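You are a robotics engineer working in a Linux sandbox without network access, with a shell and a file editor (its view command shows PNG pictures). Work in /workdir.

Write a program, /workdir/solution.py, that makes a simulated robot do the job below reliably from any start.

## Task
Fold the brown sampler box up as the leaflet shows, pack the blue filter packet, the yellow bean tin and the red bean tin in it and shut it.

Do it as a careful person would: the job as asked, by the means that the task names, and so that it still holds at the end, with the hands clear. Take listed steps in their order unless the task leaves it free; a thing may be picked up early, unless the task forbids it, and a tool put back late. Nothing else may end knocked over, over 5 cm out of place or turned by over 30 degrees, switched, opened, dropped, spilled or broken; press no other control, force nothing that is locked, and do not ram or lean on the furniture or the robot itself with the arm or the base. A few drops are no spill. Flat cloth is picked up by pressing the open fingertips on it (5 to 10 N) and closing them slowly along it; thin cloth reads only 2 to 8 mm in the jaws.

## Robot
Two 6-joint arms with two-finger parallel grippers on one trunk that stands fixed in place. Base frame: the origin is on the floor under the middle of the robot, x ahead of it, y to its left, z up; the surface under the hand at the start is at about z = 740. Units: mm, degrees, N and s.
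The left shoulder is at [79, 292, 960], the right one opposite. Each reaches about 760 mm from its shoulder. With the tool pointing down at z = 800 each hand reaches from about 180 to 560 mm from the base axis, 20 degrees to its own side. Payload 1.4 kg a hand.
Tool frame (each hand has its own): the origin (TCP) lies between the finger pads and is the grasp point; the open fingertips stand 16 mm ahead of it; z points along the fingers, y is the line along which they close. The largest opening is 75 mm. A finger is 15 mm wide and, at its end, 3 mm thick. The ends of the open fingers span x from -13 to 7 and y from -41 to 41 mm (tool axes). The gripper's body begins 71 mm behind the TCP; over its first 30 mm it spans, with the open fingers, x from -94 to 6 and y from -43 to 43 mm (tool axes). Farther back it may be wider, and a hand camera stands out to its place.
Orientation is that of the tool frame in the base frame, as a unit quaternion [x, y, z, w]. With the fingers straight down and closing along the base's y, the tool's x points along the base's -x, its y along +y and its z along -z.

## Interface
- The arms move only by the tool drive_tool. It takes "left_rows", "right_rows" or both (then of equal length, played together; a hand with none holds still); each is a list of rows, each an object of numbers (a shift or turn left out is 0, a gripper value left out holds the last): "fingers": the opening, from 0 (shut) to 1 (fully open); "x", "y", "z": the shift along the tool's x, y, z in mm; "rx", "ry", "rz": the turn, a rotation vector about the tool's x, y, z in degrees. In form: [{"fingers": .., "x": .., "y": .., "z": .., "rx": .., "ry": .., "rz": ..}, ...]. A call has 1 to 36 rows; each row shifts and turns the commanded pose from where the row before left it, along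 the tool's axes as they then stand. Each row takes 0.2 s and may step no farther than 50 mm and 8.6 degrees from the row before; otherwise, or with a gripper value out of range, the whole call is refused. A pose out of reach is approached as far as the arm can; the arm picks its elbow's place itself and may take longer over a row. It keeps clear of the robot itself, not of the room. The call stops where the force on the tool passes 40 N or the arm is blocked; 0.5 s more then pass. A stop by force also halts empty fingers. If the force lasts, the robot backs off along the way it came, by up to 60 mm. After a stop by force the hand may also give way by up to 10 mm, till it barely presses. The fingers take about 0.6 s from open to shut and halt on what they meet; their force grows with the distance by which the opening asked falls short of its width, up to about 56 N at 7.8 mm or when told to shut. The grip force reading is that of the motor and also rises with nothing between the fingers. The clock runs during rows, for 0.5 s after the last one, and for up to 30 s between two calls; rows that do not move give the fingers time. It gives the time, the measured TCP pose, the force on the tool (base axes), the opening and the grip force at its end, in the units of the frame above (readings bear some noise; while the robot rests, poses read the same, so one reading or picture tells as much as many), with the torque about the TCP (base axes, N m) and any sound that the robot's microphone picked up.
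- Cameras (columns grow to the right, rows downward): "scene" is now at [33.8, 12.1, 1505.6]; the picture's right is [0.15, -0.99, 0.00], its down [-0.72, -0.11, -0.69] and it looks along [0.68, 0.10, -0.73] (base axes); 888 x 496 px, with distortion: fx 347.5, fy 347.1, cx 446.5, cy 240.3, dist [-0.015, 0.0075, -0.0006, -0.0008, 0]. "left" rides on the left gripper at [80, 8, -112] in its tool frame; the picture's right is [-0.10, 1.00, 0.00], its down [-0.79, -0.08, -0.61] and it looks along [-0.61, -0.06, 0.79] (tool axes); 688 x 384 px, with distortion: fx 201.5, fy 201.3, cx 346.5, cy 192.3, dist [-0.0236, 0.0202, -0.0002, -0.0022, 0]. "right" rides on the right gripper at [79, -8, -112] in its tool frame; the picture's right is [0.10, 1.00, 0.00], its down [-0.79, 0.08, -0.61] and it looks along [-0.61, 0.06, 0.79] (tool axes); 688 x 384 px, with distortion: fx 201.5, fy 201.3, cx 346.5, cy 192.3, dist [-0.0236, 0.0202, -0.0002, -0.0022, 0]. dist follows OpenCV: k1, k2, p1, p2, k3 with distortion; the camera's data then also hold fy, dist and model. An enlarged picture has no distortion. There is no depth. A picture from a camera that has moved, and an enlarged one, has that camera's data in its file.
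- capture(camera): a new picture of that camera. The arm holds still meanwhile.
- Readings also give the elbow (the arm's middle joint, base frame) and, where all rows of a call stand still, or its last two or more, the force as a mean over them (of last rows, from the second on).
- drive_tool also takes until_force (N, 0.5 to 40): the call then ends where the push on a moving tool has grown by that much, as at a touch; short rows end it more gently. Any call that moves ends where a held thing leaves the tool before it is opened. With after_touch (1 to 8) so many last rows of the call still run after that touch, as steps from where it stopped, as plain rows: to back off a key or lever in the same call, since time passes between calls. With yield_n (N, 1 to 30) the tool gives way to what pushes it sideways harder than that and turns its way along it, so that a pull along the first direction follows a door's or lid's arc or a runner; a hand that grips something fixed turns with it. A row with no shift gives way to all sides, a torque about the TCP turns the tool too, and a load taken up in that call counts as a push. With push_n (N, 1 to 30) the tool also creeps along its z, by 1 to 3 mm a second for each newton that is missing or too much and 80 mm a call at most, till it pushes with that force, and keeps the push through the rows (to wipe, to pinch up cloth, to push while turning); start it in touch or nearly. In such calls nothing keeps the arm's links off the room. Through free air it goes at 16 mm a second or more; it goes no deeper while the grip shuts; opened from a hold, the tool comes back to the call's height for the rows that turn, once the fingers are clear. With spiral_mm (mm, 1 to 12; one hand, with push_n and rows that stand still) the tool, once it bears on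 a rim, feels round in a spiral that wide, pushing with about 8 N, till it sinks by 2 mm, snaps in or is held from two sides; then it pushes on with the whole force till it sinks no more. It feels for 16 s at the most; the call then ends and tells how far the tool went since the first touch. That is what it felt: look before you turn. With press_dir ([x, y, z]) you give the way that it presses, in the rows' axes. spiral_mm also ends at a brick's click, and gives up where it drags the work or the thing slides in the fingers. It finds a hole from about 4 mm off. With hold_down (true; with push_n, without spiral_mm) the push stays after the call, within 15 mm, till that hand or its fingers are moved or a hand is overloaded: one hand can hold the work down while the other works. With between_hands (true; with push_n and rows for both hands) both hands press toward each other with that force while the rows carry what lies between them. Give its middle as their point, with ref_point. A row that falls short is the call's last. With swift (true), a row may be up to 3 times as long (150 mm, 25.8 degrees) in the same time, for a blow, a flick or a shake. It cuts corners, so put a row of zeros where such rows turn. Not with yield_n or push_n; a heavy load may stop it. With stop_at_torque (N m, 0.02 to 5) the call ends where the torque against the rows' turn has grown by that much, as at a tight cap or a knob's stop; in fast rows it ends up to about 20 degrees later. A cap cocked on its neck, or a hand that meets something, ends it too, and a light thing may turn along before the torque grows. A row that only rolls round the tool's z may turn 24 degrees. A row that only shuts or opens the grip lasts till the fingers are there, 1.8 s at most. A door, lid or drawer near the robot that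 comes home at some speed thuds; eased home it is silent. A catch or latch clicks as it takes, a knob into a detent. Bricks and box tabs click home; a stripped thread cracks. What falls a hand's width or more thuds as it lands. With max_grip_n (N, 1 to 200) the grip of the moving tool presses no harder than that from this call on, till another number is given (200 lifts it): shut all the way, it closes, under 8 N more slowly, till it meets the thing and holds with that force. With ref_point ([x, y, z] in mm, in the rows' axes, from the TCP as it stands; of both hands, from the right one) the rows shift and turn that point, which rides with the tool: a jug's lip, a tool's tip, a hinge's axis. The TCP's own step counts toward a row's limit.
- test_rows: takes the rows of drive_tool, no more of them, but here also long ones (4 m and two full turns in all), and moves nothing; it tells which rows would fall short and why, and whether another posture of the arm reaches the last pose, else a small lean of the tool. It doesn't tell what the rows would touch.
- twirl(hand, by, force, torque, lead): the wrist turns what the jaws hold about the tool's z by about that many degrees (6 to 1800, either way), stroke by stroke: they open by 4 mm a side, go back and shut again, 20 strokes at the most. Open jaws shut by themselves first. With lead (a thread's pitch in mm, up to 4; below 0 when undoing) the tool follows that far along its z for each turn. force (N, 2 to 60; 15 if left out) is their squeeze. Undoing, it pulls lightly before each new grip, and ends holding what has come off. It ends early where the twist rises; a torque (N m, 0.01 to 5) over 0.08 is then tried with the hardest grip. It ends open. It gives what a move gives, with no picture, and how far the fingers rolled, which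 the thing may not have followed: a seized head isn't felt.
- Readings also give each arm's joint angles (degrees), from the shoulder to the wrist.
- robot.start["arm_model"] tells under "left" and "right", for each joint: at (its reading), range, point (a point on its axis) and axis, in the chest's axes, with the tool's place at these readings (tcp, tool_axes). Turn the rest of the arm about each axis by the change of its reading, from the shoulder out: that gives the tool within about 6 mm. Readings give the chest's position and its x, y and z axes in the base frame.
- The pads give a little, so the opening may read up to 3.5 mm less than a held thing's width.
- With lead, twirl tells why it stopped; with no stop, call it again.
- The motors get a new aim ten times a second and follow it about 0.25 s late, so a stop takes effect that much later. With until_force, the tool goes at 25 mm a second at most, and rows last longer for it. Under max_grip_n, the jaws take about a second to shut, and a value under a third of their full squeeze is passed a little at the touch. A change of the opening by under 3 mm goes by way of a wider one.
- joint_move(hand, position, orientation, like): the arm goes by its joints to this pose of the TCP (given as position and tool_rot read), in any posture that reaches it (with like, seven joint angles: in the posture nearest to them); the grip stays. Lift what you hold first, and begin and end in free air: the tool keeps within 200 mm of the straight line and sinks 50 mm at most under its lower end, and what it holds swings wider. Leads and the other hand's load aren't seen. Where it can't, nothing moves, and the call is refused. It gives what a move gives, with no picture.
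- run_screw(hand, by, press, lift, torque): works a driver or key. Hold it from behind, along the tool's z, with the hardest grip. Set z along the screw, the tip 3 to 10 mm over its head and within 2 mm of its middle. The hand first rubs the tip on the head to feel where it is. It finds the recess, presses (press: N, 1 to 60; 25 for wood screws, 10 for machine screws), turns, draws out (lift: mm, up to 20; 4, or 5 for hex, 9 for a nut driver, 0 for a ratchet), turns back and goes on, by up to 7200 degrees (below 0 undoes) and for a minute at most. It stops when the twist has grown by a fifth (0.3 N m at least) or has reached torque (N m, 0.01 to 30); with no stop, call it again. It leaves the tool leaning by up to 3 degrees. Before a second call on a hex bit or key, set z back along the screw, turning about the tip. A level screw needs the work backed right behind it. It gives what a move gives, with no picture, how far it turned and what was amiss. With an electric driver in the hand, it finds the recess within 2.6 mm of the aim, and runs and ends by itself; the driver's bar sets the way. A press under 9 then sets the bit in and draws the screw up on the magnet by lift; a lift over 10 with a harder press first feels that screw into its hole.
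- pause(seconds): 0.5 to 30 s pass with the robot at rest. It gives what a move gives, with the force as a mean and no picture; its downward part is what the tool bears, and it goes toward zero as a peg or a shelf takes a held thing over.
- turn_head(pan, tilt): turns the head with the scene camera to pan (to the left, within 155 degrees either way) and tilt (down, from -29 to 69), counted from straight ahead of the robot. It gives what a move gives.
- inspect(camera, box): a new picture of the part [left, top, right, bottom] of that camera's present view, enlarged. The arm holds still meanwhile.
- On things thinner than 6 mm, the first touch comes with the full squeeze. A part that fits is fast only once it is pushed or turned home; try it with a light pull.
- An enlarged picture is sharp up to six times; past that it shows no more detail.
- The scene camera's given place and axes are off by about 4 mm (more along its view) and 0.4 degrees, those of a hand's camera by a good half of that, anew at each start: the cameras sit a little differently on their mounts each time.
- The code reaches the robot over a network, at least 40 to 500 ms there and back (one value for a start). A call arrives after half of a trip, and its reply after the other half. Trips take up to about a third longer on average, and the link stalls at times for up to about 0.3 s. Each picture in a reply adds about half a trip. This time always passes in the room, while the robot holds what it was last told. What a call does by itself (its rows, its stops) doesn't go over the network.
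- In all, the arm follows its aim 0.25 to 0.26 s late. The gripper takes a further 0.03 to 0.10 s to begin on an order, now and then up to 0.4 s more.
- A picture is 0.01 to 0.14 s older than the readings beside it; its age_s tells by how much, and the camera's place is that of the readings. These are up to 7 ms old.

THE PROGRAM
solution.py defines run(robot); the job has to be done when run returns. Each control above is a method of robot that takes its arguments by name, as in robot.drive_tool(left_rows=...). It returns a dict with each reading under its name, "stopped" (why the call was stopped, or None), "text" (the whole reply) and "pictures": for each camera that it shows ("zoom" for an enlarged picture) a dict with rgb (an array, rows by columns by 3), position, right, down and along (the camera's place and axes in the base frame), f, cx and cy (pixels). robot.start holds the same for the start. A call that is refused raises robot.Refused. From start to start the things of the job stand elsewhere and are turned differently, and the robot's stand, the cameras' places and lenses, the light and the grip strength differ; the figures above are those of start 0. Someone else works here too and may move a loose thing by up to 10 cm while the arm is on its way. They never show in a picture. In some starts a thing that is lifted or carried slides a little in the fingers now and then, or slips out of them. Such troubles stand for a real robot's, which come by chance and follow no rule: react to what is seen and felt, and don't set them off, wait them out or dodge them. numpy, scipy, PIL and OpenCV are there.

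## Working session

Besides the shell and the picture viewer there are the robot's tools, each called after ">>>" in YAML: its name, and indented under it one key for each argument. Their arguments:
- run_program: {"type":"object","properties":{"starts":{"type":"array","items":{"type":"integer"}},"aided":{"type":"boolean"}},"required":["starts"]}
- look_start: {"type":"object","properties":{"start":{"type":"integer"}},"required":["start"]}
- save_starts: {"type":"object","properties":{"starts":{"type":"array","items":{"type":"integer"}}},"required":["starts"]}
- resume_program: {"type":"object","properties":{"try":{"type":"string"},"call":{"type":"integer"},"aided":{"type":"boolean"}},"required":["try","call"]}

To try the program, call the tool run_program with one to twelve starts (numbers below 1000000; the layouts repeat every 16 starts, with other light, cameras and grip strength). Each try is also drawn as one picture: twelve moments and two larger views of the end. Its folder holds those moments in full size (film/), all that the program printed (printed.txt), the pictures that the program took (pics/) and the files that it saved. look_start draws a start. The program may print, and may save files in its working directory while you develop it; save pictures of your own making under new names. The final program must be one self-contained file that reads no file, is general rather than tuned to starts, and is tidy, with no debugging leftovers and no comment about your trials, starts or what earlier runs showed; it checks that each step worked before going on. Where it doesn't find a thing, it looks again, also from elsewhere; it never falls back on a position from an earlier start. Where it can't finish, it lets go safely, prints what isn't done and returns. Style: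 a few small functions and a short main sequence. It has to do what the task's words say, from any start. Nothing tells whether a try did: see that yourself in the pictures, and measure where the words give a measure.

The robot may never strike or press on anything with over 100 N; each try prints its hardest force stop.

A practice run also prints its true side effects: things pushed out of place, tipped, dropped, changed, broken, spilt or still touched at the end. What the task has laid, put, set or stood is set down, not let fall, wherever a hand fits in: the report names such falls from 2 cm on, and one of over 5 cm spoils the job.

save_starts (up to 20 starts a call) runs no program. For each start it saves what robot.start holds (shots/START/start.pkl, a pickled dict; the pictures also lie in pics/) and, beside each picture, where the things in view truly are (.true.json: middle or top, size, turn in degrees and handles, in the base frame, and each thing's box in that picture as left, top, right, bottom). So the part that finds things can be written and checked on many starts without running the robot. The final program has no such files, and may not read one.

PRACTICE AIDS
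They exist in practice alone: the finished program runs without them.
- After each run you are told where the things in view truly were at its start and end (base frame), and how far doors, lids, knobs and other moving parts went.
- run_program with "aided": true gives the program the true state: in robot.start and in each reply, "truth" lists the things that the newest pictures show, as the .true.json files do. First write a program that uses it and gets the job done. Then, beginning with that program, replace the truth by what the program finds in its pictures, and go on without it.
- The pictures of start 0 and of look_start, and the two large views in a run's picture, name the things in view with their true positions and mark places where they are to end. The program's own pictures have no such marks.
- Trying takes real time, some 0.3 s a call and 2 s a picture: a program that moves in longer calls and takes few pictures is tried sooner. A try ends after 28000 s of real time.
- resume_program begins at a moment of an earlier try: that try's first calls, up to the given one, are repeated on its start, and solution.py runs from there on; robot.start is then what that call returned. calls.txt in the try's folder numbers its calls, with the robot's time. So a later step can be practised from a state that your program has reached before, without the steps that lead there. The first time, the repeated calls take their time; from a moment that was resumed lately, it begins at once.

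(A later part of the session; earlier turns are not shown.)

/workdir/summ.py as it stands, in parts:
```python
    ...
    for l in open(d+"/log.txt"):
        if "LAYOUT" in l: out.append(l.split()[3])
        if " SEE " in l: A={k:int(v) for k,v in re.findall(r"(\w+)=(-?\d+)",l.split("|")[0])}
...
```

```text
truly, at the end (base frame, mm): brown sampler box middle [429.0, -128.0, 741.0], turned 177.0 degrees; blue filter packet middle [647.0, -15.0, 749.0], turned -3.0 degrees; brown sampler box inside top [429.0, -130.0, 743.0], turned 177.0 degrees; yellow bean tin middle [328.0, 282.0, 750.0], turned 103.0 degrees; red bean tin middle [716.0, 65.0, 750.0], turned -144.0 degrees; brown sampler box right lid wing middle [313.0, -357.0, 741.0], turned to 0.0 degrees (shut 90.0, open 0.0); brown sampler box lid flap middle [410.0, -467.0, 741.0], turned to 0.0 degrees (shut 90.0, open 0.0); brown sampler box lid middle [416.0, -359.0, 741.0], turned to 0.0 degrees (shut 90.0, open 0.0); brown sampler box right back ear middle [310.0, -239.0, 741.0], turned to 0.0 degrees (shut 90.0, open 0.0); brown sampler box left lid wing middle [519.0, -368.0, 741.0], turned to 0.0 degrees (shut 90.0, open 0.0); brown sampler box back wall middle [423.0, -246.0, 741.0], turned to -0.0 degrees (shut 90.0, open 0.0); leaflet middle [653.0, -407.0, 873.0], turned -95.0 degrees; brown sampler box left back ear middle [535.0, -252.0, 741.0], turned to 0.0 degrees (shut 90.0, open 0.0); brown sampler box right side middle [316.0, -122.0, 741.0], turned to 0.0 degrees (shut 90.0, open 0.0)
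truly, parts that move: brown sampler box right side turns from 90 (shut) to 0 (open) degrees: 0 at the start, 0 to 0 on the way, 0 at the end; brown sampler box right back ear turns from 90 (shut) to 0 (open) degrees: 0 at the start, 0 to 0 on the way, 0 at the end; brown sampler box right front ear turns from 90 (shut) to 0 (open) degrees: -0 at the start, -0 to -0 on the way, -0 at the end; brown sampler box back wall turns from 90 (shut) to 0 (open) degrees: -0 at the start, -0 to -0 on the way, -0 at the end; brown sampler box inner wall turns from 90 (shut) to 0 (open) degrees: -0 at the start, -0 to -0 on the way, -0 at the end; brown sampler box wall top turns from 90 (shut) to 0 (open) degrees: -0 at the start, -0 to -0 on the way, -0 at the end; brown sampler box front wall turns from 90 (shut) to 0 (open) degrees: -0 at the start, -0 to -0 on the way, -0 at the end; brown sampler box right lid wing turns from 90 (shut) to 0 (open) degrees: 0 at the start, 0 to 0 on the way, 0 at the end
Not done: setting the red bean tin aside

start 40: the program ran to its end; ended at 1249 s after 662 calls; force stops 1, the hardest at 40 N; side effects: none; picture: runs/054_start40/film.png
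truly, at the start (base frame, mm): brown sampler box middle [452.0, -92.0, 741.0], turned 142.0 degrees; blue filter packet middle [680.0, 117.0, 749.0], turned 70.0 degrees; brown sampler box inside top [451.0, -94.0, 743.0], turned 142.0 degrees; yellow bean tin middle [563.0, 219.0, 750.0], turned -133.0 degrees; red bean tin middle [432.0, 173.0, 750.0], turned 125.0 degrees; brown sampler box right back ear middle [291.0, -117.0, 741.0], turned to 0.0 degrees (shut 90.0, open 0.0); brown sampler box right side middle [362.0, -23.0, 741.0], turned to 0.0 degrees (shut 90.0, open 0.0); brown sampler box back wall middle [380.0, -186.0, 741.0], turned to -0.0 degrees (shut 90.0, open 0.0); brown sampler box right lid wing middle [227.0, -216.0, 741.0], turned to 0.0 degrees (shut 90.0, open 0.0); brown sampler box right front ear middle [434.0, 70.0, 741.0], turned to -0.0 degrees (shut 90.0, open 0.0); brown sampler box lid middle [311.0, -276.0, 741.0], turned to -0.0 degrees (shut 90.0, open 0.0); brown sampler box front wall middle [524.0, 1.0, 741.0], turned to -0.0 degrees (shut 90.0, open 0.0); brown sampler box left back ear middle [470.0, -255.0, 741.0], turned to 0.0 degrees (shut 90.0, open 0.0); brown sampler box left side middle [542.0, -162.0, 741.0], turned to -0.0 degrees (shut 90.0, open 0.0); brown sampler box wall top middle [542.0, 25.0, 741.0], turned to -0.0 degrees (shut 90.0, open 0.0); brown sampler box left lid wing middle [390.0, -341.0, 741.0], turned to 0.0 degrees (shut 90.0, open 0.0)
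truly, at the end (base frame, mm): brown sampler box middle [429.0, 35.0, 741.0], turned 179.0 degrees
truly, parts that move: brown sampler box right back ear turns from 90 (shut) to 0 (open) degrees: 0 at the start, -50.2 to 153.6 on the way, 86 at the end; brown sampler box right side turns from 90 (shut) to 0 (open) degrees: 0 at the start, 0 to 152.4 on the way, 89.6 at the end; brown sampler box back wall turns from 90 (shut) to 0 (open) degrees: -0 at the start, -2.1 to 39.8 on the way, 39.8 at the end; brown sampler box right lid wing turns from 90 (shut) to 0 (open) degrees: 0 at the start, 0 to 166.9 on the way, 90.2 at the end; brown sampler box right front ear turns from 90 (shut) to 0 (open) degrees: -0 at the start, -50.3 to 143.1 on the way, 89.6 at the end; brown sampler box lid turns from 90 (shut) to 0 (open) degrees: -0 at the start, -1.5 to 94.1 on the way, 94.1 at the end; brown sampler box front wall turns from 90 (shut) to 0 (open) degrees: -0 at the start, -0.3 to 91.2 on the way, 89.5 at the end; brown sampler box left back ear turns from 90 (shut) to 0 (open) degrees: 0 at the start, -64.4 to 159.8 on the way, 94.8 at the end

start 41: the program ran to its end; ended at 1263 s after 661 calls; force stops 2, the hardest at 40 N; side effects: none; picture: runs/054_start41/film.png
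truly, at the start (base frame, mm): brown sampler box middle [370.0, -31.0, 741.0], turned 152.0 degrees; blue filter packet middle [227.0, 332.0, 749.0], turned -118.0 degrees; brown sampler box inside top [369.0, -33.0, 743.0], turned 152.0 degrees; yellow bean tin middle [529.0, 209.0, 750.0], turned -116.0 degrees; red bean tin middle [225.0, 161.0, 750.0], turned 45.0 degrees; brown sampler box right side middle [270.0, 23.0, 741.0], turned to 0.0 degrees (shut 90.0, open 0.0); brown sampler box right back ear middle [215.0, -81.0, 741.0], turned to 0.0 degrees (shut 90.0, open 0.0); brown sampler box back wall middle [314.0, -135.0, 741.0], turned to -0.0 degrees (shut 90.0, open 0.0); brown sampler box right front ear middle [326.0, 126.0, 741.0], turned to -0.0 degrees (shut 90.0, open 0.0); brown sampler box front wall middle [426.0, 73.0, 741.0], turned to -0.0 degrees (shut 90.0, open 0.0); brown sampler box right lid wing middle [168.0, -189.0, 741.0], turned to 0.0 degrees (shut 90.0, open 0.0); brown sampler box left side middle [470.0, -85.0, 741.0], turned to 0.0 degrees (shut 90.0, open 0.0); brown sampler box lid middle [260.0, -235.0, 741.0], turned to 0.0 degrees (shut 90.0, open 0.0); brown sampler box wall top middle [440.0, 99.0, 741.0], turned to -0.0 degrees (shut 90.0, open 0.0); brown sampler box left back ear middle [414.0, -188.0, 741.0], turned to 0.0 degrees (shut 90.0, open 0.0); brown sampler box inner wall middle [454.0, 125.0, 741.0], turned to -0.0 degrees (shut 90.0, open 0.0)
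truly, at the end (base frame, mm): brown sampler box middle [393.0, 25.0, 741.0], turned -176.0 degrees
truly, parts that move: brown sampler box right side turns from 90 (shut) to 0 (open) degrees: 0 at the start, 0 to 158.9 on the way, 89.6 at the end; brown sampler box right back ear turns from 90 (shut) to 0 (open) degrees: 0 at the start, -72.1 to 146.1 on the way, 85.5 at the end; brown sampler box back wall turns from 90 (shut) to 0 (open) degrees: -0 at the start, -1.4 to 39.5 on the way, 39.4 at the end; brown sampler box right front ear turns from 90 (shut) to 0 (open) degrees: -0 at the start, -72.1 to 148.1 on the way, 89.6 at the end; brown sampler box front wall turns from 90 (shut) to 0 (open) degrees: -0 at the start, -0.4 to 91.2 on the way, 89.6 at the end; brown sampler box right lid wing turns from 90 (shut) to 0 (open) degrees: 0 at the start, 0 to 165.7 on the way, 89.9 at the end; brown sampler box left side turns from 90 (shut) to 0 (open) degrees: 0 at the start, 0 to 156.8 on the way, 91.1 at the end; brown sampler box lid turns from 90 (shut) to 0 (open) degrees: 0 at the start, -1.7 to 94.1 on the way, 94.1 at the end

start 42: the program ran to its end; ended at 1373 s after 761 calls; force stops 3, the hardest at 43 N; side effects: none; picture: runs/054_start42/film.png
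truly, at the start (base frame, mm): brown sampler box middle [314.0, -264.0, 741.0], turned 156.0 degrees; blue filter packet middle [545.0, 106.0, 749.0], turned -144.0 degrees; brown sampler box inside top [313.0, -265.0, 743.0], turned 156.0 degrees; yellow bean tin middle [235.0, 114.0, 750.0], turned 67.0 degrees; red bean tin middle [478.0, -42.0, 750.0], turned 164.0 degrees; brown sampler box right front ear middle [259.0, -110.0, 741.0], turned to -0.0 degrees (shut 90.0, open 0.0); brown sampler box front wall middle [362.0, -156.0, 741.0], turned to -0.0 degrees (shut 90.0, open 0.0); brown sampler box inner wall middle [386.0, -101.0, 741.0], turned to -0.0 degrees (shut 90.0, open 0.0); brown sampler box right side middle [210.0, -217.0, 741.0], turned to 0.0 degrees (shut 90.0, open 0.0); brown sampler box wall top middle [374.0, -128.0, 741.0], turned to -0.0 degrees (shut 90.0, open 0.0); brown sampler box left side middle [417.0, -310.0, 741.0], turned to -0.0 degrees (shut 90.0, open 0.0); brown sampler box left front ear middle [465.0, -203.0, 741.0], turned to -0.0 degrees (shut 90.0, open 0.0); brown sampler box back wall middle [265.0, -371.0, 741.0], turned to -0.0 degrees (shut 90.0, open 0.0); brown sampler box right back ear middle [162.0, -325.0, 741.0], turned to 0.0 degrees (shut 90.0, open 0.0); brown sampler box left back ear middle [369.0, -417.0, 741.0], turned to 0.0 degrees (shut 90.0, open 0.0); brown sampler box lid middle [219.0, -475.0, 741.0], turned to 0.0 degrees (shut 90.0, open 0.0)
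truly, at the end (base frame, mm): brown sampler box middle [357.0, 25.0, 741.0], turned -178.0 degrees; leaflet middle [597.0, -519.0, 873.0], turned -102.0 degrees; brown sampler box wall top middle [354.0, 113.0, 795.0], turned to 80.0 degrees (shut 90.0, open 0.0)
truly, parts that move: brown sampler box right front ear turns from 90 (shut) to 0 (open) degrees: -0 at the start, -36.6 to 144 on the way, 89.6 at the end; brown sampler box front wall turns from 90 (shut) to 0 (open) degrees: -0 at the start, -0.2 to 91.7 on the way, 89.6 at the end; brown sampler box inner wall turns from 90 (shut) to 0 (open) degrees: -0 at the start, -0.1 to 107.9 on the way, 99.1 at the end; brown sampler box right side turns from 90 (shut) to 0 (open) degrees: 0 at the start, 0 to 148.8 on the way, 89.6 at the end; brown sampler box wall top turns from 90 (shut) to 0 (open) degrees: -0 at the start, -0.1 to 88.5 on the way, 80 at the end; brown sampler box left side turns from 90 (shut) to 0 (open) degrees: -0 at the start, -0 to 142.9 on the way, 89.6 at the end; brown sampler box left front ear turns from 90 (shut) to 0 (open) degrees: -0 at the start, -18.6 to 145.6 on the way, 89.6 at the end; brown sampler box back wall turns from 90 (shut) to 0 (open) degrees: -0 at the start, -2 to 39.7 on the way, 39.6 at the end

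start 43: the program ran to its end; ended at 204 s after 135 calls; force stops 0; side effects: none; picture: runs/054_start43/film.png
truly, at the start (base frame, mm): brown sampler box middle [508.0, 17.0, 741.0], turned 168.0 degrees; blue filter packet middle [741.0, 184.0, 749.0], turned 130.0 degrees; brown sampler box inside top [508.0, 16.0, 743.0], turned 168.0 degrees; yellow bean tin middle [483.0, 330.0, 750.0], turned -110.0 degrees; red bean tin middle [691.0, 287.0, 750.0], turned -110.0 degrees; brown sampler box right back ear middle [373.0, -75.0, 741.0], turned to 0.0 degrees (shut 90.0, open 0.0); brown sampler box right side middle [397.0, 41.0, 741.0], turned to 0.0 degrees (shut 90.0, open 0.0); brown sampler box right lid wing middle [359.0, -191.0, 741.0], turned to 0.0 degrees (shut 90.0, open 0.0); brown sampler box right front ear middle [421.0, 156.0, 741.0], turned to -0.0 degrees (shut 90.0, open 0.0); brown sampler box back wall middle [484.0, -98.0, 741.0], turned to -0.0 degrees (shut 90.0, open 0.0); brown sampler box lid middle [461.0, -209.0, 741.0], turned to 0.0 degrees (shut 90.0, open 0.0); brown sampler box inner wall middle [544.0, 191.0, 741.0], turned to -0.0 degrees (shut 90.0, open 0.0); brown sampler box wall top middle [538.0, 162.0, 741.0], turned to -0.0 degrees (shut 90.0, open 0.0); brown sampler box front wall middle [532.0, 133.0, 741.0], turned to -0.0 degrees (shut 90.0, open 0.0); brown sampler box lid flap middle [438.0, -315.0, 741.0], turned to 0.0 degrees (shut 90.0, open 0.0); brown sampler box left back ear middle [594.0, -121.0, 741.0], turned to 0.0 degrees (shut 90.0, open 0.0)
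truly, at the end (base frame, mm): brown sampler box middle [508.0, 17.0, 741.0], turned 168.0 degrees; blue filter packet middle [741.0, 184.0, 749.0], turned 130.0 degrees; brown sampler box inside top [508.0, 16.0, 743.0], turned 168.0 degrees; yellow bean tin middle [483.0, 330.0, 750.0], turned -110.0 degrees; red bean tin middle [737.0, 249.0, 750.0], turned -90.0 degrees; brown sampler box lid flap middle [438.0, -315.0, 741.0], turned to 0.0 degrees (shut 90.0, open 0.0); brown sampler box right lid wing middle [359.0, -191.0, 741.0], turned to 0.0 degrees (shut 90.0, open 0.0); brown sampler box lid middle [461.0, -209.0, 741.0], turned to 0.0 degrees (shut 90.0, open 0.0)
truly, parts that move: brown sampler box right back ear turns from 90 (shut) to 0 (open) degrees: 0 at the start, 0 to 0 on the way, 0 at the end; brown sampler box right side turns from 90 (shut) to 0 (open) degrees: 0 at the start, 0 to 0 on the way, 0 at the end; brown sampler box right lid wing turns from 90 (shut) to 0 (open) degrees: 0 at the start, 0 to 0 on the way, 0 at the end; brown sampler box right front ear turns from 90 (shut) to 0 (open) degrees: -0 at the start, -0 to -0 on the way, -0 at the end; brown sampler box back wall turns from 90 (shut) to 0 (open) degrees: -0 at the start, -0 to -0 on the way, -0 at the end; brown sampler box lid turns from 90 (shut) to 0 (open) degrees: 0 at the start, 0 to 0 on the way, 0 at the end; brown sampler box inner wall turns from 90 (shut) to 0 (open) degrees: -0 at the start, -0 to -0 on the way, -0 at the end; brown sampler box wall top turns from 90 (shut) to 0 (open) degrees: -0 at the start, -0 to -0 on the way, -0 at the end
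Not done: setting the red bean tin aside

start 47: the program ran to its end; ended at 1049 s after 606 calls; force stops 0; side effects: none; picture: runs/054_start47/film.png
truly, at the start (base frame, mm): brown sampler box middle [455.0, -279.0, 741.0], turned 162.0 degrees; blue filter packet middle [589.0, 167.0, 749.0], turned -114.0 degrees; brown sampler box inside top [455.0, -280.0, 743.0], turned 162.0 degrees; yellow bean tin middle [455.0, 151.0, 750.0], turned -142.0 degrees; red bean tin middle [444.0, 31.0, 750.0], turned 98.0 degrees; brown sampler box right side middle [348.0, -244.0, 741.0], turned to -0.0 degrees (shut 90.0, open 0.0); brown sampler box right front ear middle [384.0, -132.0, 741.0], turned to -0.0 degrees (shut 90.0, open 0.0); brown sampler box front wall middle [492.0, -166.0, 741.0], turned to -0.0 degrees (shut 90.0, open 0.0); brown sampler box wall top middle [501.0, -137.0, 741.0], turned to -0.0 degrees (shut 90.0, open 0.0); brown sampler box inner wall middle [510.0, -109.0, 741.0], turned to -0.0 degrees (shut 90.0, open 0.0); brown sampler box right back ear middle [312.0, -356.0, 741.0], turned to 0.0 degrees (shut 90.0, open 0.0); brown sampler box back wall middle [419.0, -391.0, 741.0], turned to -0.0 degrees (shut 90.0, open 0.0); brown sampler box left side middle [563.0, -313.0, 741.0], turned to -0.0 degrees (shut 90.0, open 0.0); brown sampler box left front ear middle [599.0, -201.0, 741.0], turned to -0.0 degrees (shut 90.0, open 0.0); brown sampler box left back ear middle [527.0, -425.0, 741.0], turned to 0.0 degrees (shut 90.0, open 0.0); brown sampler box right lid wing middle [286.0, -471.0, 741.0], turned to 0.0 degrees (shut 90.0, open 0.0)
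truly, at the end (base frame, mm): brown sampler box middle [402.0, 19.0, 742.0], turned 177.0 degrees; blue filter packet middle [535.0, 271.0, 749.0], turned -114.0 degrees; brown sampler box inside top [402.0, 17.0, 743.0], turned 177.0 degrees; yellow bean tin middle [352.0, 266.0, 750.0], turned -142.0 degrees; red bean tin middle [443.0, 268.0, 750.0], turned 98.0 degrees; brown sampler box lid flap middle [385.0, -320.0, 742.0], turned to 0.4 degrees (shut 90.0, open 0.0); brown sampler box right lid wing middle [309.0, -211.0, 762.0], turned to 92.0 degrees (shut 90.0, open 0.0); brown sampler box lid middle [390.0, -212.0, 741.0], turned to 0.0 degrees (shut 90.0, open 0.0); brown sampler box left lid wing middle [492.0, -221.0, 747.0], turned to 14.9 degrees (shut 90.0, open 0.0)
truly, parts that move: brown sampler box right side turns from 90 (shut) to 0 (open) degrees: -0 at the start, -0 to 154.4 on the way, 88.9 at the end; brown sampler box right front ear turns from 90 (shut) to 0 (open) degrees: -0 at the start, -57.3 to 146 on the way, 89.6 at the end; brown sampler box front wall turns from 90 (shut) to 0 (open) degrees: -0 at the start, -0.4 to 90.8 on the way, 89.5 at the end; brown sampler box wall top turns from 90 (shut) to 0 (open) degrees: -0 at the start, -0 to 97.9 on the way, 81.7 at the end; brown sampler box inner wall turns from 90 (shut) to 0 (open) degrees: -0 at the start, -1.3 to 102.3 on the way, 97.4 at the end; brown sampler box right back ear turns from 90 (shut) to 0 (open) degrees: 0 at the start, -57.2 to 144.8 on the way, 84.5 at the end; brown sampler box back wall turns from 90 (shut) to 0 (open) degrees: -0 at the start, -2.1 to 0.5 on the way, -0 at the end; brown sampler box left side turns from 90 (shut) to 0 (open) degrees: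 -0 at the start, -0 to 157.1 on the way, 90.6 at the end
Not done: folding the far wing
```

```bash
cd /workdir; sed -i 's/if "LAYOUT" in l: out.append(l.split()\[3\])/if "LAYOUT" in l: out.append("h"+l.split()[-1][:3])/' summ.py; python3 summ.py 054
```

```text
start32 h416 sett-y sett-b sett-r!(red bean tin is not in fin) sett-r plac ^nw10 ^nw24 nw=47 nw=87 ^fw14 ^fw45 fw=42 fw=54 fw=45!(far wall is not in fingers) fw=46!(far wall is not in fingers) fw=46!(far wall is not in fingers) fw=46!(far wall is not in fingers) GIVEUP
start33 h413 sett-y sett-b sett-r!(red bean tin is not in fin) sett-r!(red bean tin is not in fin) sett-r!(red bean tin is not in fin) sett-r!(red bean tin is not in fin) sett-r sett-r!(red bean tin is not in fin) GIVEUP
start34 h392 sett-y sett-r sett-b plac ^nw9 ^nw22 ^nw32 nw=46 nw=86 ^fw15 ^fw35 fw=35 fw=86 ^I6 ^I11 ^I12 ^I14 ^I16 ^I21 ffe=89 nfe=87 F51/48/63 F52/42/57!((left hand): force on tool) F53/45/67!((left hand): force on tool) F53/44/57!((left hand): force on tool) GIVEUP
start35 h385 sett-r sett-y sett-b plac ^nw2 ^nw15 ^nw26 nw=47 nw=85 nw=95 ^fw12 ^fw43 fw=52 fw=88 ^I6 ^I13 ^I18 ^I28 ffe=89 nfe=5 nfe=88 F90/80/99 nbe=5 nbe=86 fbe=95 movi ^nwi0!((right hand): force on too) ^nwi0!((right hand): force on too) ^nwi0!((right hand): force on too) ^nwi13 ^nwi26 nwi=28!((right hand): force on too) nwi=51 nwi=92 ^fwi5 ^fwi35 fwi=92 ^flap16 ^flap32 flap=81 lift:B15/L-4/f81 rais:B41/L-2/f81 pack-b pack-y pack-r shut:B89/L92/f81
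start36 h416 sett-y sett-b sett-r plac ^nw5 ^nw17 ^nw24 nw=46 nw=79 nw=94 ^fw14 ^fw34 fw=85 fw=95 ^I8 ^I13 ^I16 ^I19 ^I20 ffe=88 nfe=5 nfe=77 nfe=91 F90/87/97 nbe=83 nbe=83 fbe=92 movi ^nwi0 ^nwi0 ^nwi0 ^nwi0 ^nwi7 ^nwi24 nwi=92 ^fwi25 fwi=41!(far wing is not in fingers) fwi=43!(far wing is not in fingers) fwi=43!(far wing is not in fingers) fwi=44!(far wing is not in fingers) fwi=43!(far wing is not in fingers) fwi=43!(far wing is not in fingers) GIVEUP
start37 h385 sett-y sett-b sett-r plac ^nw15 ^nw27 nw=46 nw=88 ^fw16 ^fw35 fw=88 ^I7 ^I12 ^I18 ^I22 ffe=88 nfe=91 F90/87/98 nbe=82 nbe=84 fbe=93 movi ^nwi8 ^nwi24 nwi=91 ^fwi29 fwi=38 fwi=93 ^flap18 ^flap30 flap=81 lift:B15/L-3/f81 rais:B41/L-3/f81 pack-b pack-y pack-r shut:B89/L93/f81
start38 h385 sett-y sett-r!(red bean tin is not in fin) sett-r!(red bean tin is not in fin) sett-r!(red bean tin is not in fin) sett-r!(red bean tin is not in fin) sett-r!(red bean tin is not in fin) sett-r!(red bean tin is not in fin) GIVEUP
start40 h410 sett-r sett-y sett-b plac ^nw15 ^nw26 nw=48 nw=90 ^fw13 ^fw42 fw=56 fw=94 ^I8 ^I14 ^I20 ffe=-5 ffe=67 ffe=84 nfe=4 nfe=87 F51/34/32!((left hand): force on tool) F89/81/99 nbe=88 fbe=96 movi ^nwi19 ^nwi31 nwi=89 ^fwi20 ^fwi37 fwi=93 ^flap25 flap=80 lift:B16/L-1/f80 rais:B41/L-1/f80 pack-b pack-y pack-r shut:B91/L91/f80
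start41 h385 sett-b sett-r sett-y plac ^nw14 ^nw24 nw=47 nw=74 nw=94 ^fw14 ^fw35 fw=52 fw=94 ^I7 ^I13 ^I18 ^I23 ffe=86 nfe=5 nfe=88 F89/88/98 nbe=5 nbe=87 fbe=96 movi ^nwi19 ^nwi28 nwi=92 ^fwi0 ^fwi8 ^fwi31 fwi=91 ^flap15 ^flap30 flap=79 lift:B13/L0/f79 rais:B40/L0/f79 pack-b pack-y pack-r shut:B90/L93/f79
start42 h363 sett-y sett-b sett-r plac ^fw3 ^fw17 ^fw37 fw=51 ^nw7 ^nw19 ^nw29 nw=51 nw=79 nw=88 fw=86 ^I6 ^I8 ^I11 ^I14 ^I16 ^I21 ffe=87 nfe=86 F51/22/31!((left hand): force on tool) F50/29/25!((left hand): force on tool) F89/87/98 nbe=84 fbe=94 movi ^nwi0 ^nwi0 ^nwi0 ^nwi16 ^nwi30 nwi=92 ^fwi10 ^fwi34 fwi=94 ^flap11 ^flap29 flap=84 lift:B16/L-4/f84 rais:B41/L-3/f84 pack-b pack-y pack-r shut:B90/L88/f84
start43 h416 sett-r!(red bean tin is not in fin) sett-r!(red bean tin is not in fin) sett-r!(red bean tin is not in fin) sett-r!(red bean tin is not in fin) sett-r!(red bean tin is not in fin) sett-r GIVEUP
start47 h413 sett-y sett-r sett-b plac ^nw0 ^nw14 ^nw23 nw=47 nw=91 ^fw15 ^fw38 fw=66 fw=94 ^I6 ^I9 ^I12 ^I16 ^I17 ^I20 ffe=89 nfe=4 nfe=87 F91/80/100 nbe=81 nbe=86 fbe=93 movi ^nwi0 ^nwi0 ^nwi6 ^nwi25 nwi=91 ^fwi31 fwi=43!(far wing is not in fingers) fwi=50!(far wing is not in fingers) fwi=50!(far wing is not in fingers) fwi=50!(far wing is not in fingers) fwi=50!(far wing is not in fingers) fwi=50!(far wing is not in fingers) GIVEUP
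```

```bash
cd /workdir; ls; wc -l src/*.py; ls runs | tail -15
```

```text
__pycache__
build.py
core0.py
core1.py
e1.py
e10.py
e11.py
e12.py
e13.py
e14.py
e2.py
e3.py
e4.py
e5.py
e6.py
e7.py
e8.py
e9.py
lg
lib0.py
lidlog
mk.py
mock.py
pics
runs
shots
solution.py
src
start0
summ.py
tmp
vis0.py
  395 src/a_arm.py
  106 src/b_model.py
  211 src/b_scene.py
  192 src/b_sight.py
   96 src/b_truth.py
  706 src/c_steps.py
   62 src/z_debug.py
 1768 total
053_start29
053_start30
053_start31
054_start32
054_start33
054_start34
054_start35
054_start36
054_start37
054_start38
054_start40
054_start41
054_start42
054_start43
054_start47
```

```bash
cd /workdir; cat src/a_arm.py src/b_model.py
```

```text
"""Fold the sampler box as its leaflet shows, pack the three goods in it and shut it.

Lengths are in mm, angles in degrees, forces in N; poses are 4 x 4 matrices. The box's own frame
has its origin under the middle of the floor panel, x away from the robot and y toward the front wall.
"""
import re
from collections import namedtuple
from contextlib import suppress
from functools import lru_cache, partial
from itertools import cycle, islice, product

import cv2
import numpy as np
from numpy.linalg import inv, norm
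from scipy.optimize import least_squares
from scipy.spatial.transform import Rotation

TABLE = 740.0
SIDE = {"left": 1, "right": -1}
OTHER = {"left": "right", "right": "left"}


class Trouble(Exception):
    """A move or a look did not go as planned; the step may be tried again."""


class GiveUp(Exception):
    """A step failed too often."""


# ---------------------------------------------------------------- poses

def sin(angle):
    return np.sin(np.radians(angle))


def cos(angle):
    return np.cos(np.radians(angle))


def rx(a):
    return np.array([[1, 0, 0], [0, cos(a), -sin(a)], [0, sin(a), cos(a)]])


def ry(a):
    return np.array([[cos(a), 0, sin(a)], [0, 1, 0], [-sin(a), 0, cos(a)]])


def rz(a):
    return np.array([[cos(a), -sin(a), 0], [sin(a), cos(a), 0], [0, 0, 1]])


def pose_of(rotation, position):
    pose = np.eye(4)
    pose[:3, :3], pose[:3, 3] = rotation, position
    return pose


def on_table(x, y, yaw=0.0):
    return pose_of(rz(yaw), [x, y, TABLE])


def yaw_of(pose):
    return np.degrees(np.arctan2(pose[1, 0], pose[0, 0]))


def twist(v):
    """The pose given by a shift and a rotation vector."""
    return pose_of(Rotation.from_rotvec(v[3:], degrees=True).as_matrix(), v[:3])


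def untwist(pose):
    return np.r_[pose[:3, 3], Rotation.from_matrix(pose[:3, :3]).as_rotvec(degrees=True)]


def apply(pose, points):
    return np.asarray(points) @ pose[:3, :3].T + pose[:3, 3]


def shifted(pose, by):
    return pose_of(pose[:3, :3], pose[:3, 3] + by)


def raised(pose, by):
    return shifted(pose, [0, 0, by])


def apart(a, b):
    """Distance and angle between two poses."""
    v = untwist(inv(a) @ b)
    return norm(v[:3]), norm(v[3:])


def between(a, b, count):
    """Evenly spaced poses from just after a up to b."""
    v = untwist(inv(a) @ b)
    return [a @ twist(v * (i + 1) / count) for i in range(count)]


# ---------------------------------------------------------------- one arm

TIP = np.array([0, 0, 16.0])
WRIST = np.array([-44, 0, -166.3])
CAMERA = np.array([85, 0, -122.0])
CORNERS = np.array([[x, y, -86.0] for x in (-94, 6) for y in (-43, 43)])  # of the gripper's body
FLANGE = ry(90)
LOW = np.array([-148, -88, 2, -88, 2, -118.0])
HIGH = np.array([173, 118, 175, 88, 178, 118.0])
STIFFNESS = np.array([350, 350, 400, 15, 15, 12.0])  # of the joints, N m per radian
SAG = 0.065  # bend that the motors do not read, degrees per N m

Aim = namedtuple("Aim", "pose wrench width")


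def aim(pose, force=(0, 0, 0), at=TIP, width=None):
    """A waypoint: a pose, the force to be put on the work at a point of the tool, and an opening."""
    return Aim(pose, np.r_[force, np.cross(pose[:3, :3] @ at, force) / 1000], width)


def tool(point, z, x, lean=0, at=TIP):
    """The tool pose with its point `at` on `point`; a negative lean tips it toward its camera."""
    z = np.array(z) / norm(z)
    x = x - z * (z @ x)
    x = x / norm(x)
    rotation = np.column_stack([x, np.cross(z, x), z]) @ ry(lean)
    return pose_of(rotation, point - rotation @ at)


def read_pose(reading, hand):
    return pose_of(Rotation.from_quat(reading[hand + "_tool_rot"]).as_matrix(), reading[hand + "_position"])


class Arm:
    """Kinematics of one soft arm, and what it was last told."""

    def __init__(self, hand, reading):
        self.side = SIDE[hand]
        self.base = np.array([60, 300.0 * self.side, 960])
        self.error = np.zeros(15)  # joint offsets, shift of the base, twist of the camera
        self.sent = read_pose(reading, hand)
        self.goal = aim(self.true_pose(self.sent))
        self.mount = inv(self.sent) @ camera_pose(reading["pictures"][hand])
        self.plate = 165  # front edge of the plate that carries the arms
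        self.holding = None

    def links(self, q):
        """The tool's pose, and a point on each joint's axis with that axis."""
        turn = rz(-self.side * q[0])
        upper = turn @ ry(q[1])
        fore = upper @ ry(q[2] - 90)
        pitch = fore @ ry(q[3])
        swing = pitch @ rz(self.side * (q[4] - 90))
        roll = swing @ rx(-self.side * q[5])
        points = np.cumsum([self.base, turn @ [20, 0, 0], upper @ [0, 0, 264], fore @ [245, 0, 60],
                            pitch @ [74, 0, 0], np.zeros(3)], axis=0)
        axes = np.array([[0, 0, -self.side], *[turn[:, 1]] * 3, self.side * pitch[:, 2], -self.side * swing[:, 0]])
        return pose_of(roll @ FLANGE, points[5] - roll @ FLANGE @ WRIST), points, axes

    def joints(self, pose):
        """Joint angles for a pose, or None if it is too far."""
        x, y, z = apply(pose, WRIST) - self.base
        heading = np.degrees(np.arctan2(y, x))
        local = rz(-heading) @ pose[:3, :3] @ FLANGE.T
        swing = np.degrees(np.arcsin(np.clip(local[1, 0], -1, 1)))
        pitch = np.degrees(np.arctan2(-local[2, 0], local[0, 0]))
        rest = (ry(pitch) @ rz(swing)).T @ local
        out, z = np.hypot(x, y) - 20 - 74 * cos(pitch), z + 74 * sin(pitch)
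        fore = np.hypot(245, 60)
        bend = (out ** 2 + z ** 2 - 264 ** 2 - fore ** 2) / (2 * 264 * fore)
        if abs(bend) > 1:
            return None
        shoulder = np.degrees(np.arctan2(out, z) - np.arctan2(fore * np.sqrt(1 - bend ** 2), 264 + fore * bend))
        elbow = np.degrees(np.arccos(bend) + np.arctan2(60, 245))
        return np.array([-self.side * heading, shoulder, elbow, (pitch - shoulder - elbow + 270) % 360 - 180,
                         self.side * swing + 90, -self.side * np.degrees(np.arctan2(rest[2, 1], rest[1, 1]))])

    def torques(self, q, wrench=np.zeros(6)):
        """Joint torques from the arm's own weight, and those that a wrench at the tool takes."""
        pose, points, axes = self.links(q)
        centres = np.array([points[1:3].mean(0), points[2:4].mean(0), points[4], points[4] + 30 * pose[:3, 2],
                            apply(pose, [-34, 0, -86])])
        weights = np.outer([1.5, 1.0, 0.45, 0.4, 0.65], [0, 0, -9.81])
        moments = np.cross(centres - points[:, None], weights) / 1000
        own = np.triu(np.einsum("jkc,jc->jk", moments, axes), -1).sum(1)
        return own, (axes * (np.cross(pose[:3, 3] - points, wrench[:3]) / 1000 + wrench[3:])).sum(1)

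    def true_pose(self, read, wrench=np.zeros(6), error=None):
        """Where the tool really is when the motors read this pose and it bears this wrench."""
        error = self.error if error is None else error
        q = self.joints(read)
        if q is None:
            return read
        return shifted(self.links(q + error[:6] + SAG * sum(self.torques(q, wrench)))[0], error[6:9])

    def order(self, pose, wrench=np.zeros(6)):
        """The joint angles to ask for so that the tool really gets to the pose and exerts the wrench."""
        q = self.joints(shifted(pose, -self.error[6:9]))
        if q is None:
            return None
        own, work = self.torques(q, wrench)
        return q - self.error[:6] - SAG * (own - work) + np.degrees(work / STIFFNESS)

    def room(self, pose):
        """How far a pose keeps from the joints' limits and from the robot's plate, in degrees or the like."""
        q = self.order(pose)
        if q is None:
            return -99
        ahead = apply(pose, [WRIST, CAMERA, *CORNERS])[:, 0] - self.plate - [35, 20, 15, 15, 15, 15]
        return min((q - LOW).min(), (HIGH - q).min(), q[2] - 25, ahead.min() / 3)

    def within_reach(self, pose):
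        """The pose, tipped outward about the fingertips as far as the arm needs."""
        tip = apply(pose, TIP)
        axis = np.cross([0, 0, -1], tip - self.base)
        for angle in range(70):
            rotation = twist(np.r_[0, 0, 0, axis / norm(axis) * angle])[:3, :3] @ pose[:3, :3]
            tipped = pose_of(rotation, tip - rotation @ TIP)
            q = self.joints(shifted(tipped, -self.error[6:9]))
            if q is not None and q[2] - self.error[2] > 28 and q[3] - self.error[3] < 86:
                return tipped
        raise Trouble("a pose is out of reach")

    def command(self, pose, wrench=np.zeros(6)):
        q = np.clip(self.order(self.within_reach(pose), wrench), LOW + 1.5, HIGH - 1.5)
        return self.links(q)[0], q

    def plan(self, way, step, turn):
        """Commanded poses and openings along a way of Aims, plain poses and plain openings."""
        stations = []
        for goal in way if isinstance(way, list) else [way]:
            last = self.goal
            if isinstance(goal, np.ndarray):
                goal = aim(goal)
            elif not isinstance(goal, Aim):
                goal = last._replace(width=goal)
            far, angle = apart(last.pose, goal.pose)
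            count = int(max(1, np.ceil(far / step), np.ceil(angle / turn), abs(goal.wrench - last.wrench)[:3].max() / 5))
            for i, pose in enumerate(between(last.pose, goal.pose, count)):
                wrench = last.wrench + (goal.wrench - last.wrench) * (i + 1) / count
                stations.append((self.command(pose, wrench)[0], goal.width if i == 0 else None))
            self.goal = goal
        return stations

    def rows(self, pose, width, count):
        """The rows that lead from the pose last sent to this one."""
        rows = []
        for station in between(self.sent, pose, count):
            rows.append(dict(zip(("x", "y", "z", "rx", "ry", "rz"), untwist(inv(self.sent) @ station).tolist())))
            self.sent = station
        if width is not None:
            rows[0]["fingers"] = float(np.clip(width / 75, 0, 1))
        return rows


# ---------------------------------------------------------------- both arms

FULL_GRIP = 200
REST = {hand: tool([250, 480 * side, TABLE + 250], [0, 0, -1], [-1, 0, 0]) for hand, side in SIDE.items()}


class Bot:
    """The robot's moves, in true poses."""

    def __init__(self, robot):
        self.robot = robot
        self.reading = robot.start
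        self.arms = {hand: Arm(hand, robot.start) for hand in SIDE}
        self.clicks = 0

    def call(self, control, **arguments):
        try:
            reply = getattr(self.robot, control)(**arguments)
        except self.robot.Refused as refusal:
            raise Trouble(f"{control} was refused: {refusal}") from None
        if "left_position" in reply:
            self.reading = reply
        self.clicks += "".join(re.findall(r"heard:.*", reply["text"])).count("click")
        return reply

    def pose(self, hand):
        wrench = np.r_[self.reading[hand + "_ft_force"], self.reading[hand + "_torque"]]
        return self.arms[hand].true_pose(read_pose(self.reading, hand), wrench * (norm(wrench[:3]) > 5))

    def goal(self, hand):
        return self.arms[hand].goal.pose

    def width(self, hand):
        return self.reading[hand + "_grip_width"]

    def miss(self, hand):
        """How far the fingertips are from where they should be."""
        return norm(apply(self.pose(hand), TIP) - apply(self.goal(hand), TIP))

    def go(self, step=30, turn=8, grip=None, **ways):
        """Play a way for one hand or both. Raises Trouble if a hand is stopped or cannot get there."""
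        plans = {hand: self.arms[hand].plan(way, step, turn) for hand, way in ways.items()}
        options = {} if grip is None else {"max_grip_n": float(grip)}
        total, done, hitches = max(map(len, plans.values())), 0, 0
        while done < total:
            rows, ends = self.batch(plans, done, total)
            reply = self.call("drive_tool", **rows, **options)
            why, done = reply["stopped"] or "", ends[-1]
            if not why and "out of reach" not in reply["text"]:
                continue
            for hand in SIDE if why else list(plans):
                plans.setdefault(hand, [(self.arms[hand].sent, None)])
                self.arms[hand].sent = read_pose(reply, hand)
                self.arms[hand].plate += 4 * ("robot's body" in reply["text"])
            row = re.search(r"row (\d+)", why)
            done = min(ends[min(int(row[1]), len(ends)) - 1] if row else done, total - 1)
            hitches += 1 if why else 3
            if hitches > 5 or ("left the tool" not in why and any(hand + " hand" in why for hand in ways)):
                for hand in ways:
                    self.arms[hand].goal = aim(self.pose(hand))
                raise Trouble(why or "a hand fell short")

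    def batch(self, plans, done, total):
        """One call's worth of rows, and for each row the number of stations that it completes."""
        rows, ends = {hand + "_rows": [] for hand in plans}, []
        while done < total and len(ends) < 30:
            stations = {hand: plan[min(done, len(plan) - 1)] for hand, plan in plans.items()}
            count = 1 + int(max(max(np.divide(apart(self.arms[hand].sent, pose), (49, 8.5)))
                                for hand, (pose, _) in stations.items()))
            for hand, (pose, width) in stations.items():
                rows[hand + "_rows"] += self.arms[hand].rows(pose, width, count)
            done += 1
            ends += [done] * count
        return rows, ends

    def lift(self, hand, height):
        """Bring the fingertips up to at least this height over the table."""
        short = TABLE + height - apply(self.goal(hand), TIP)[2]
        if short > 5:
            self.go(**{hand: raised(self.goal(hand), short)})

    def travel(self, hand, pose, height):
        """Go to above the pose, keeping the fingertips this high over the table."""
        arm = self.arms[hand]
        self.lift(hand, height)
        pose = arm.within_reach(raised(pose, max(0, TABLE + height - apply(pose, TIP)[2])))
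        sent, q = arm.command(pose)
        try:
            reply = self.call("joint_move", hand=hand, position=sent[:3, 3].tolist(), like=np.insert(q, 2, 0).tolist(),
                              orientation=Rotation.from_matrix(sent[:3, :3]).as_quat().tolist())
        except Trouble:
            return self.go(**{hand: pose})
        arm.sent, arm.goal = sent, aim(pose)
        if reply["stopped"]:
            arm.sent, arm.goal = read_pose(reply, hand), aim(self.pose(hand))
            raise Trouble(reply["stopped"])

    def land(self, hand, pose):
        """Feel downward for the surface under the pose; gives how much higher than thought it is."""
        for depth in range(3, 14, 2):
            self.go(**{hand: raised(pose, -depth)}, step=4)
            if self.reading[hand + "_ft_force"][2] > 5:
                break
        return self.pose(hand)[2, 3] - pose[2, 3]

    def let_go(self, hand):
        """End a hold and lift the hand off the work."""
        arm, pose = self.arms[hand], self.goal(hand)
        if arm.holding:
            opening = [35, 35] if arm.holding == "clamp" else []
            behind = raised(pose, 80) if opening else shifted(raised(pose, 6), -85 * pose[:3, 2])
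            arm.holding = None
            self.go(**{hand: [pose, *opening, behind, shifted(behind, [-20, 50 * arm.side, 45])]},
                    step=40, grip=FULL_GRIP)

    def park(self, hand):
        self.let_go(hand)
        if apart(self.goal(hand), REST[hand])[0] > 20:
            self.travel(hand, REST[hand], 110)

    def withdraw(self, hand):
        """Free a hand from wherever it was stopped, while the other one keeps the box still."""
        pose, width, other = self.goal(hand), self.width(hand), self.arms[OTHER[hand]]
        if self.arms[hand].holding or apply(pose, TIP)[2] > TABLE + 230:
            return
        if other.holding:
            self.go(**{OTHER[hand]: other.goal})
        opening = 0 if width < 1.2 else 75 if width < 44 else width + 11
        self.go(**{hand: [pose, opening, opening, shifted(pose, -30 * pose[:3, 2] + [0, 0, 40])]}, grip=FULL_GRIP)

    def back_off(self):
        """Let go of whatever is held and park the hands, the one that steadies the box last."""
        for hand in sorted(("right", "left"), key=lambda hand: bool(self.arms[hand].holding)):
            for _ in range(3):
                try:
                    self.withdraw(hand)
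                    self.park(hand)
                    break
                except Trouble:
                    self.arms[hand].holding = None

# ---------------------------------------------------------------- the shapes of the things

CARD = 2.8
LABEL = np.array([[(20.5 * cos(angle), 20.5 * sin(angle), 20) for angle in range(0, 360, 15)]])  # on a tin
PACKET = np.array([[(26, 36, z), (-26, 36, z), (-26, -36, z), (26, -36, z)] for z in range(0, 19, 3)])  # in slices
Panel = namedtuple("Panel", "parent crease outline")


def cut_panels():
    """Each panel's parent, a frame on the crease between them, and its outline, all on the flat blank."""
    def panel(parent, x, y, heading, outline):
        return Panel(parent, pose_of(rz(heading), [x, y, CARD / 2]), np.array(outline, float))

    def across(parent, y, *half):
        return panel(parent, 0, y, 90 * np.sign(y), [*half, *[(-a, b) for a, b in half[::-1]]])

    panels = {"floor": across(None, 0, (86.5, 91.5), (86.5, -91.5)),
              "front wall": across("floor", 91.5, (87.6, 144.5), (87.6, 91.5)),
              "wall top": across("front wall", 144.5, (83.5, 151.5), (83.5, 144.5)),
              "inner wall": across("wall top", 151.5, (81, 201.8), (83.5, 151.5)),
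              "back wall": across("floor", -91.5, (86.5, -91.5), (86.5, -144.6)),
              "lid": across("back wall", -144.6, (82.7, -144.6), (82.7, -316.5)),
              "lid flap": across("lid", -316.5, (77, -316.5), (65.5, -360.6))}
    wall = np.array([(86.5, 88.2), (139.4, 88.2), (139.4, -88.2), (86.5, -88.2)])
    ear = np.array([(89.8, 147.3), (128, 147.3), (137.7, 127.5), (137.7, 88.2), (89.8, 88.2)])
    wing = np.array([(82, -150.6), (91, -152.3), (99.7, -158), (108.7, -168), (117.7, -182), (126.7, -199.6),
                     (126.7, -292), (82, -309.3)])
    tab = np.array([(31.5, 204.6), (63, 204.6), (64.7, 201.8), (30, 201.8)])
    for side, s in (("near", -1), ("far", 1)):
        panels[side + " wall"] = panel("floor", 86.5 * s, 0, 90 - 90 * s, wall * [s, 1])
        panels[side + " front ear"] = panel(side + " wall", 0, 88.2, 90, ear * [s, 1])
        panels[side + " back ear"] = panel(side + " wall", 0, -88.2, -90, ear * [s, -1])
        panels[side + " wing"] = panel("lid", 82 * s, 0, 90 - 90 * s, wing * [s, 1])
        panels[side + " tab"] = panel("inner wall", 0, 201.4, 90, tab * [s, 1])
    return panels


PANELS = cut_panels()
FLAT = dict.fromkeys(PANELS, 0.0)
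GOODS = ("blue filter packet", "yellow bean tin", "red bean tin")


@lru_cache(1000)
def bent(name, angle):
    """What bending its crease does to a panel; the bend takes up a little of the card."""
    crease = PANELS[name].crease
    return crease @ pose_of(ry(-angle), ry(-angle) @ [-abs(angle) / 60, 0, 0]) @ inv(crease)


def panel_poses(box, angles):
    """What takes each panel from the flat blank to its place in the folded box."""
    poses = {None: box}
    for name, panel in PANELS.items():
        poses[name] = poses[panel.parent] @ bent(name, angles[name])
    return np.array([poses[name] for name in PANELS])


def cut_rim():
    """Short pieces of the rims of all panels, running anticlockwise round each face.

    Each has its panel's number, that of the panel whose crease it lies on (or 0), its face, and its two ends.
    """
    outlines, pieces = [panel.outline.astype("f4") for panel in PANELS.values()], []
    for number, outline in enumerate(outlines):
        outline = outline[::int(np.sign(cv2.contourArea(outline, True)))]
        for a, b in zip(outline, np.roll(outline, -1, axis=0)):
            points, outward = np.linspace(a, b, round(1.5 * norm(b - a) ** 0.5) + 1), (b - a)[::-1] * [1, -1] / norm(b - a)
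            for p, q in zip(points, points[1:]):
                joint = max([max(number, other) for other, polygon in enumerate(outlines)
                             if cv2.pointPolygonTest(polygon, tuple((p + q) / 2 + 1.5 * outward), False) > 0], default=0)
                pieces += [(number, joint, 1, [(*p, CARD, 1), (*q, CARD, 1)]), (number, joint, -1, [(*q, 0, 1), (*p, 0, 1)])]
    return np.array(pieces, dtype=[("panel", int), ("joint", int), ("face", int), ("ends", float, (2, 4))])


def placed(poses, rim):
    return rim["ends"] @ poses[:, :3].transpose(0, 2, 1)[rim["panel"]]


RIM = cut_rim()
OUTLINES = np.array([np.c_[np.pad(outline, ((0, 8 - len(outline)), (0, 0)), "edge"), [CARD / 2] * 8]
                     for _, _, outline in PANELS.values()])


def panel_corners(poses):
    return OUTLINES @ poses[:, :3, :3].transpose(0, 2, 1) + poses[:, None, :3, 3]


def hidden(poses, points):
    """Which points lie behind a panel, as seen from the origin."""
    corners, normals = panel_corners(poses), poses[:, :3, 2]
    sides = np.cross(corners, np.roll(corners, -1, axis=1))
    sides *= np.sign((sides.sum(1) * corners[:, 0]).sum(1))[:, None, None]
    depths = (normals * corners[:, 0]).sum(1)[:, None]
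    behind = (normals @ points.T - depths) * np.sign(depths) > 0.3
    return (behind & (sides @ points.T >= 0).all(1)).any(0)


def visible_rim(box, angles):
    """The pieces of rim that show from the origin, and for each the side on which its panel ends, or 0."""
    poses = panel_poses(box, angles)
    rim = RIM[(RIM["joint"] == 0) | (np.array([angles[name] for name in PANELS])[RIM["joint"]] * RIM["face"] < -30)]
    ends, faces = placed(poses, rim), poses[rim["panel"], :3, 2] * rim["face"][:, None]
    points, cuts = ends.mean(1), np.cross(ends[:, 1] - ends[:, 0], faces)
    shown = (points[:, 2] > 30 + norm(points[:, :2], axis=1) / 2.5) & ~hidden(poses, points)
    return rim[shown], (np.sign((cuts * points).sum(1)) - np.sign((faces * points).sum(1)))[shown] / 2
```

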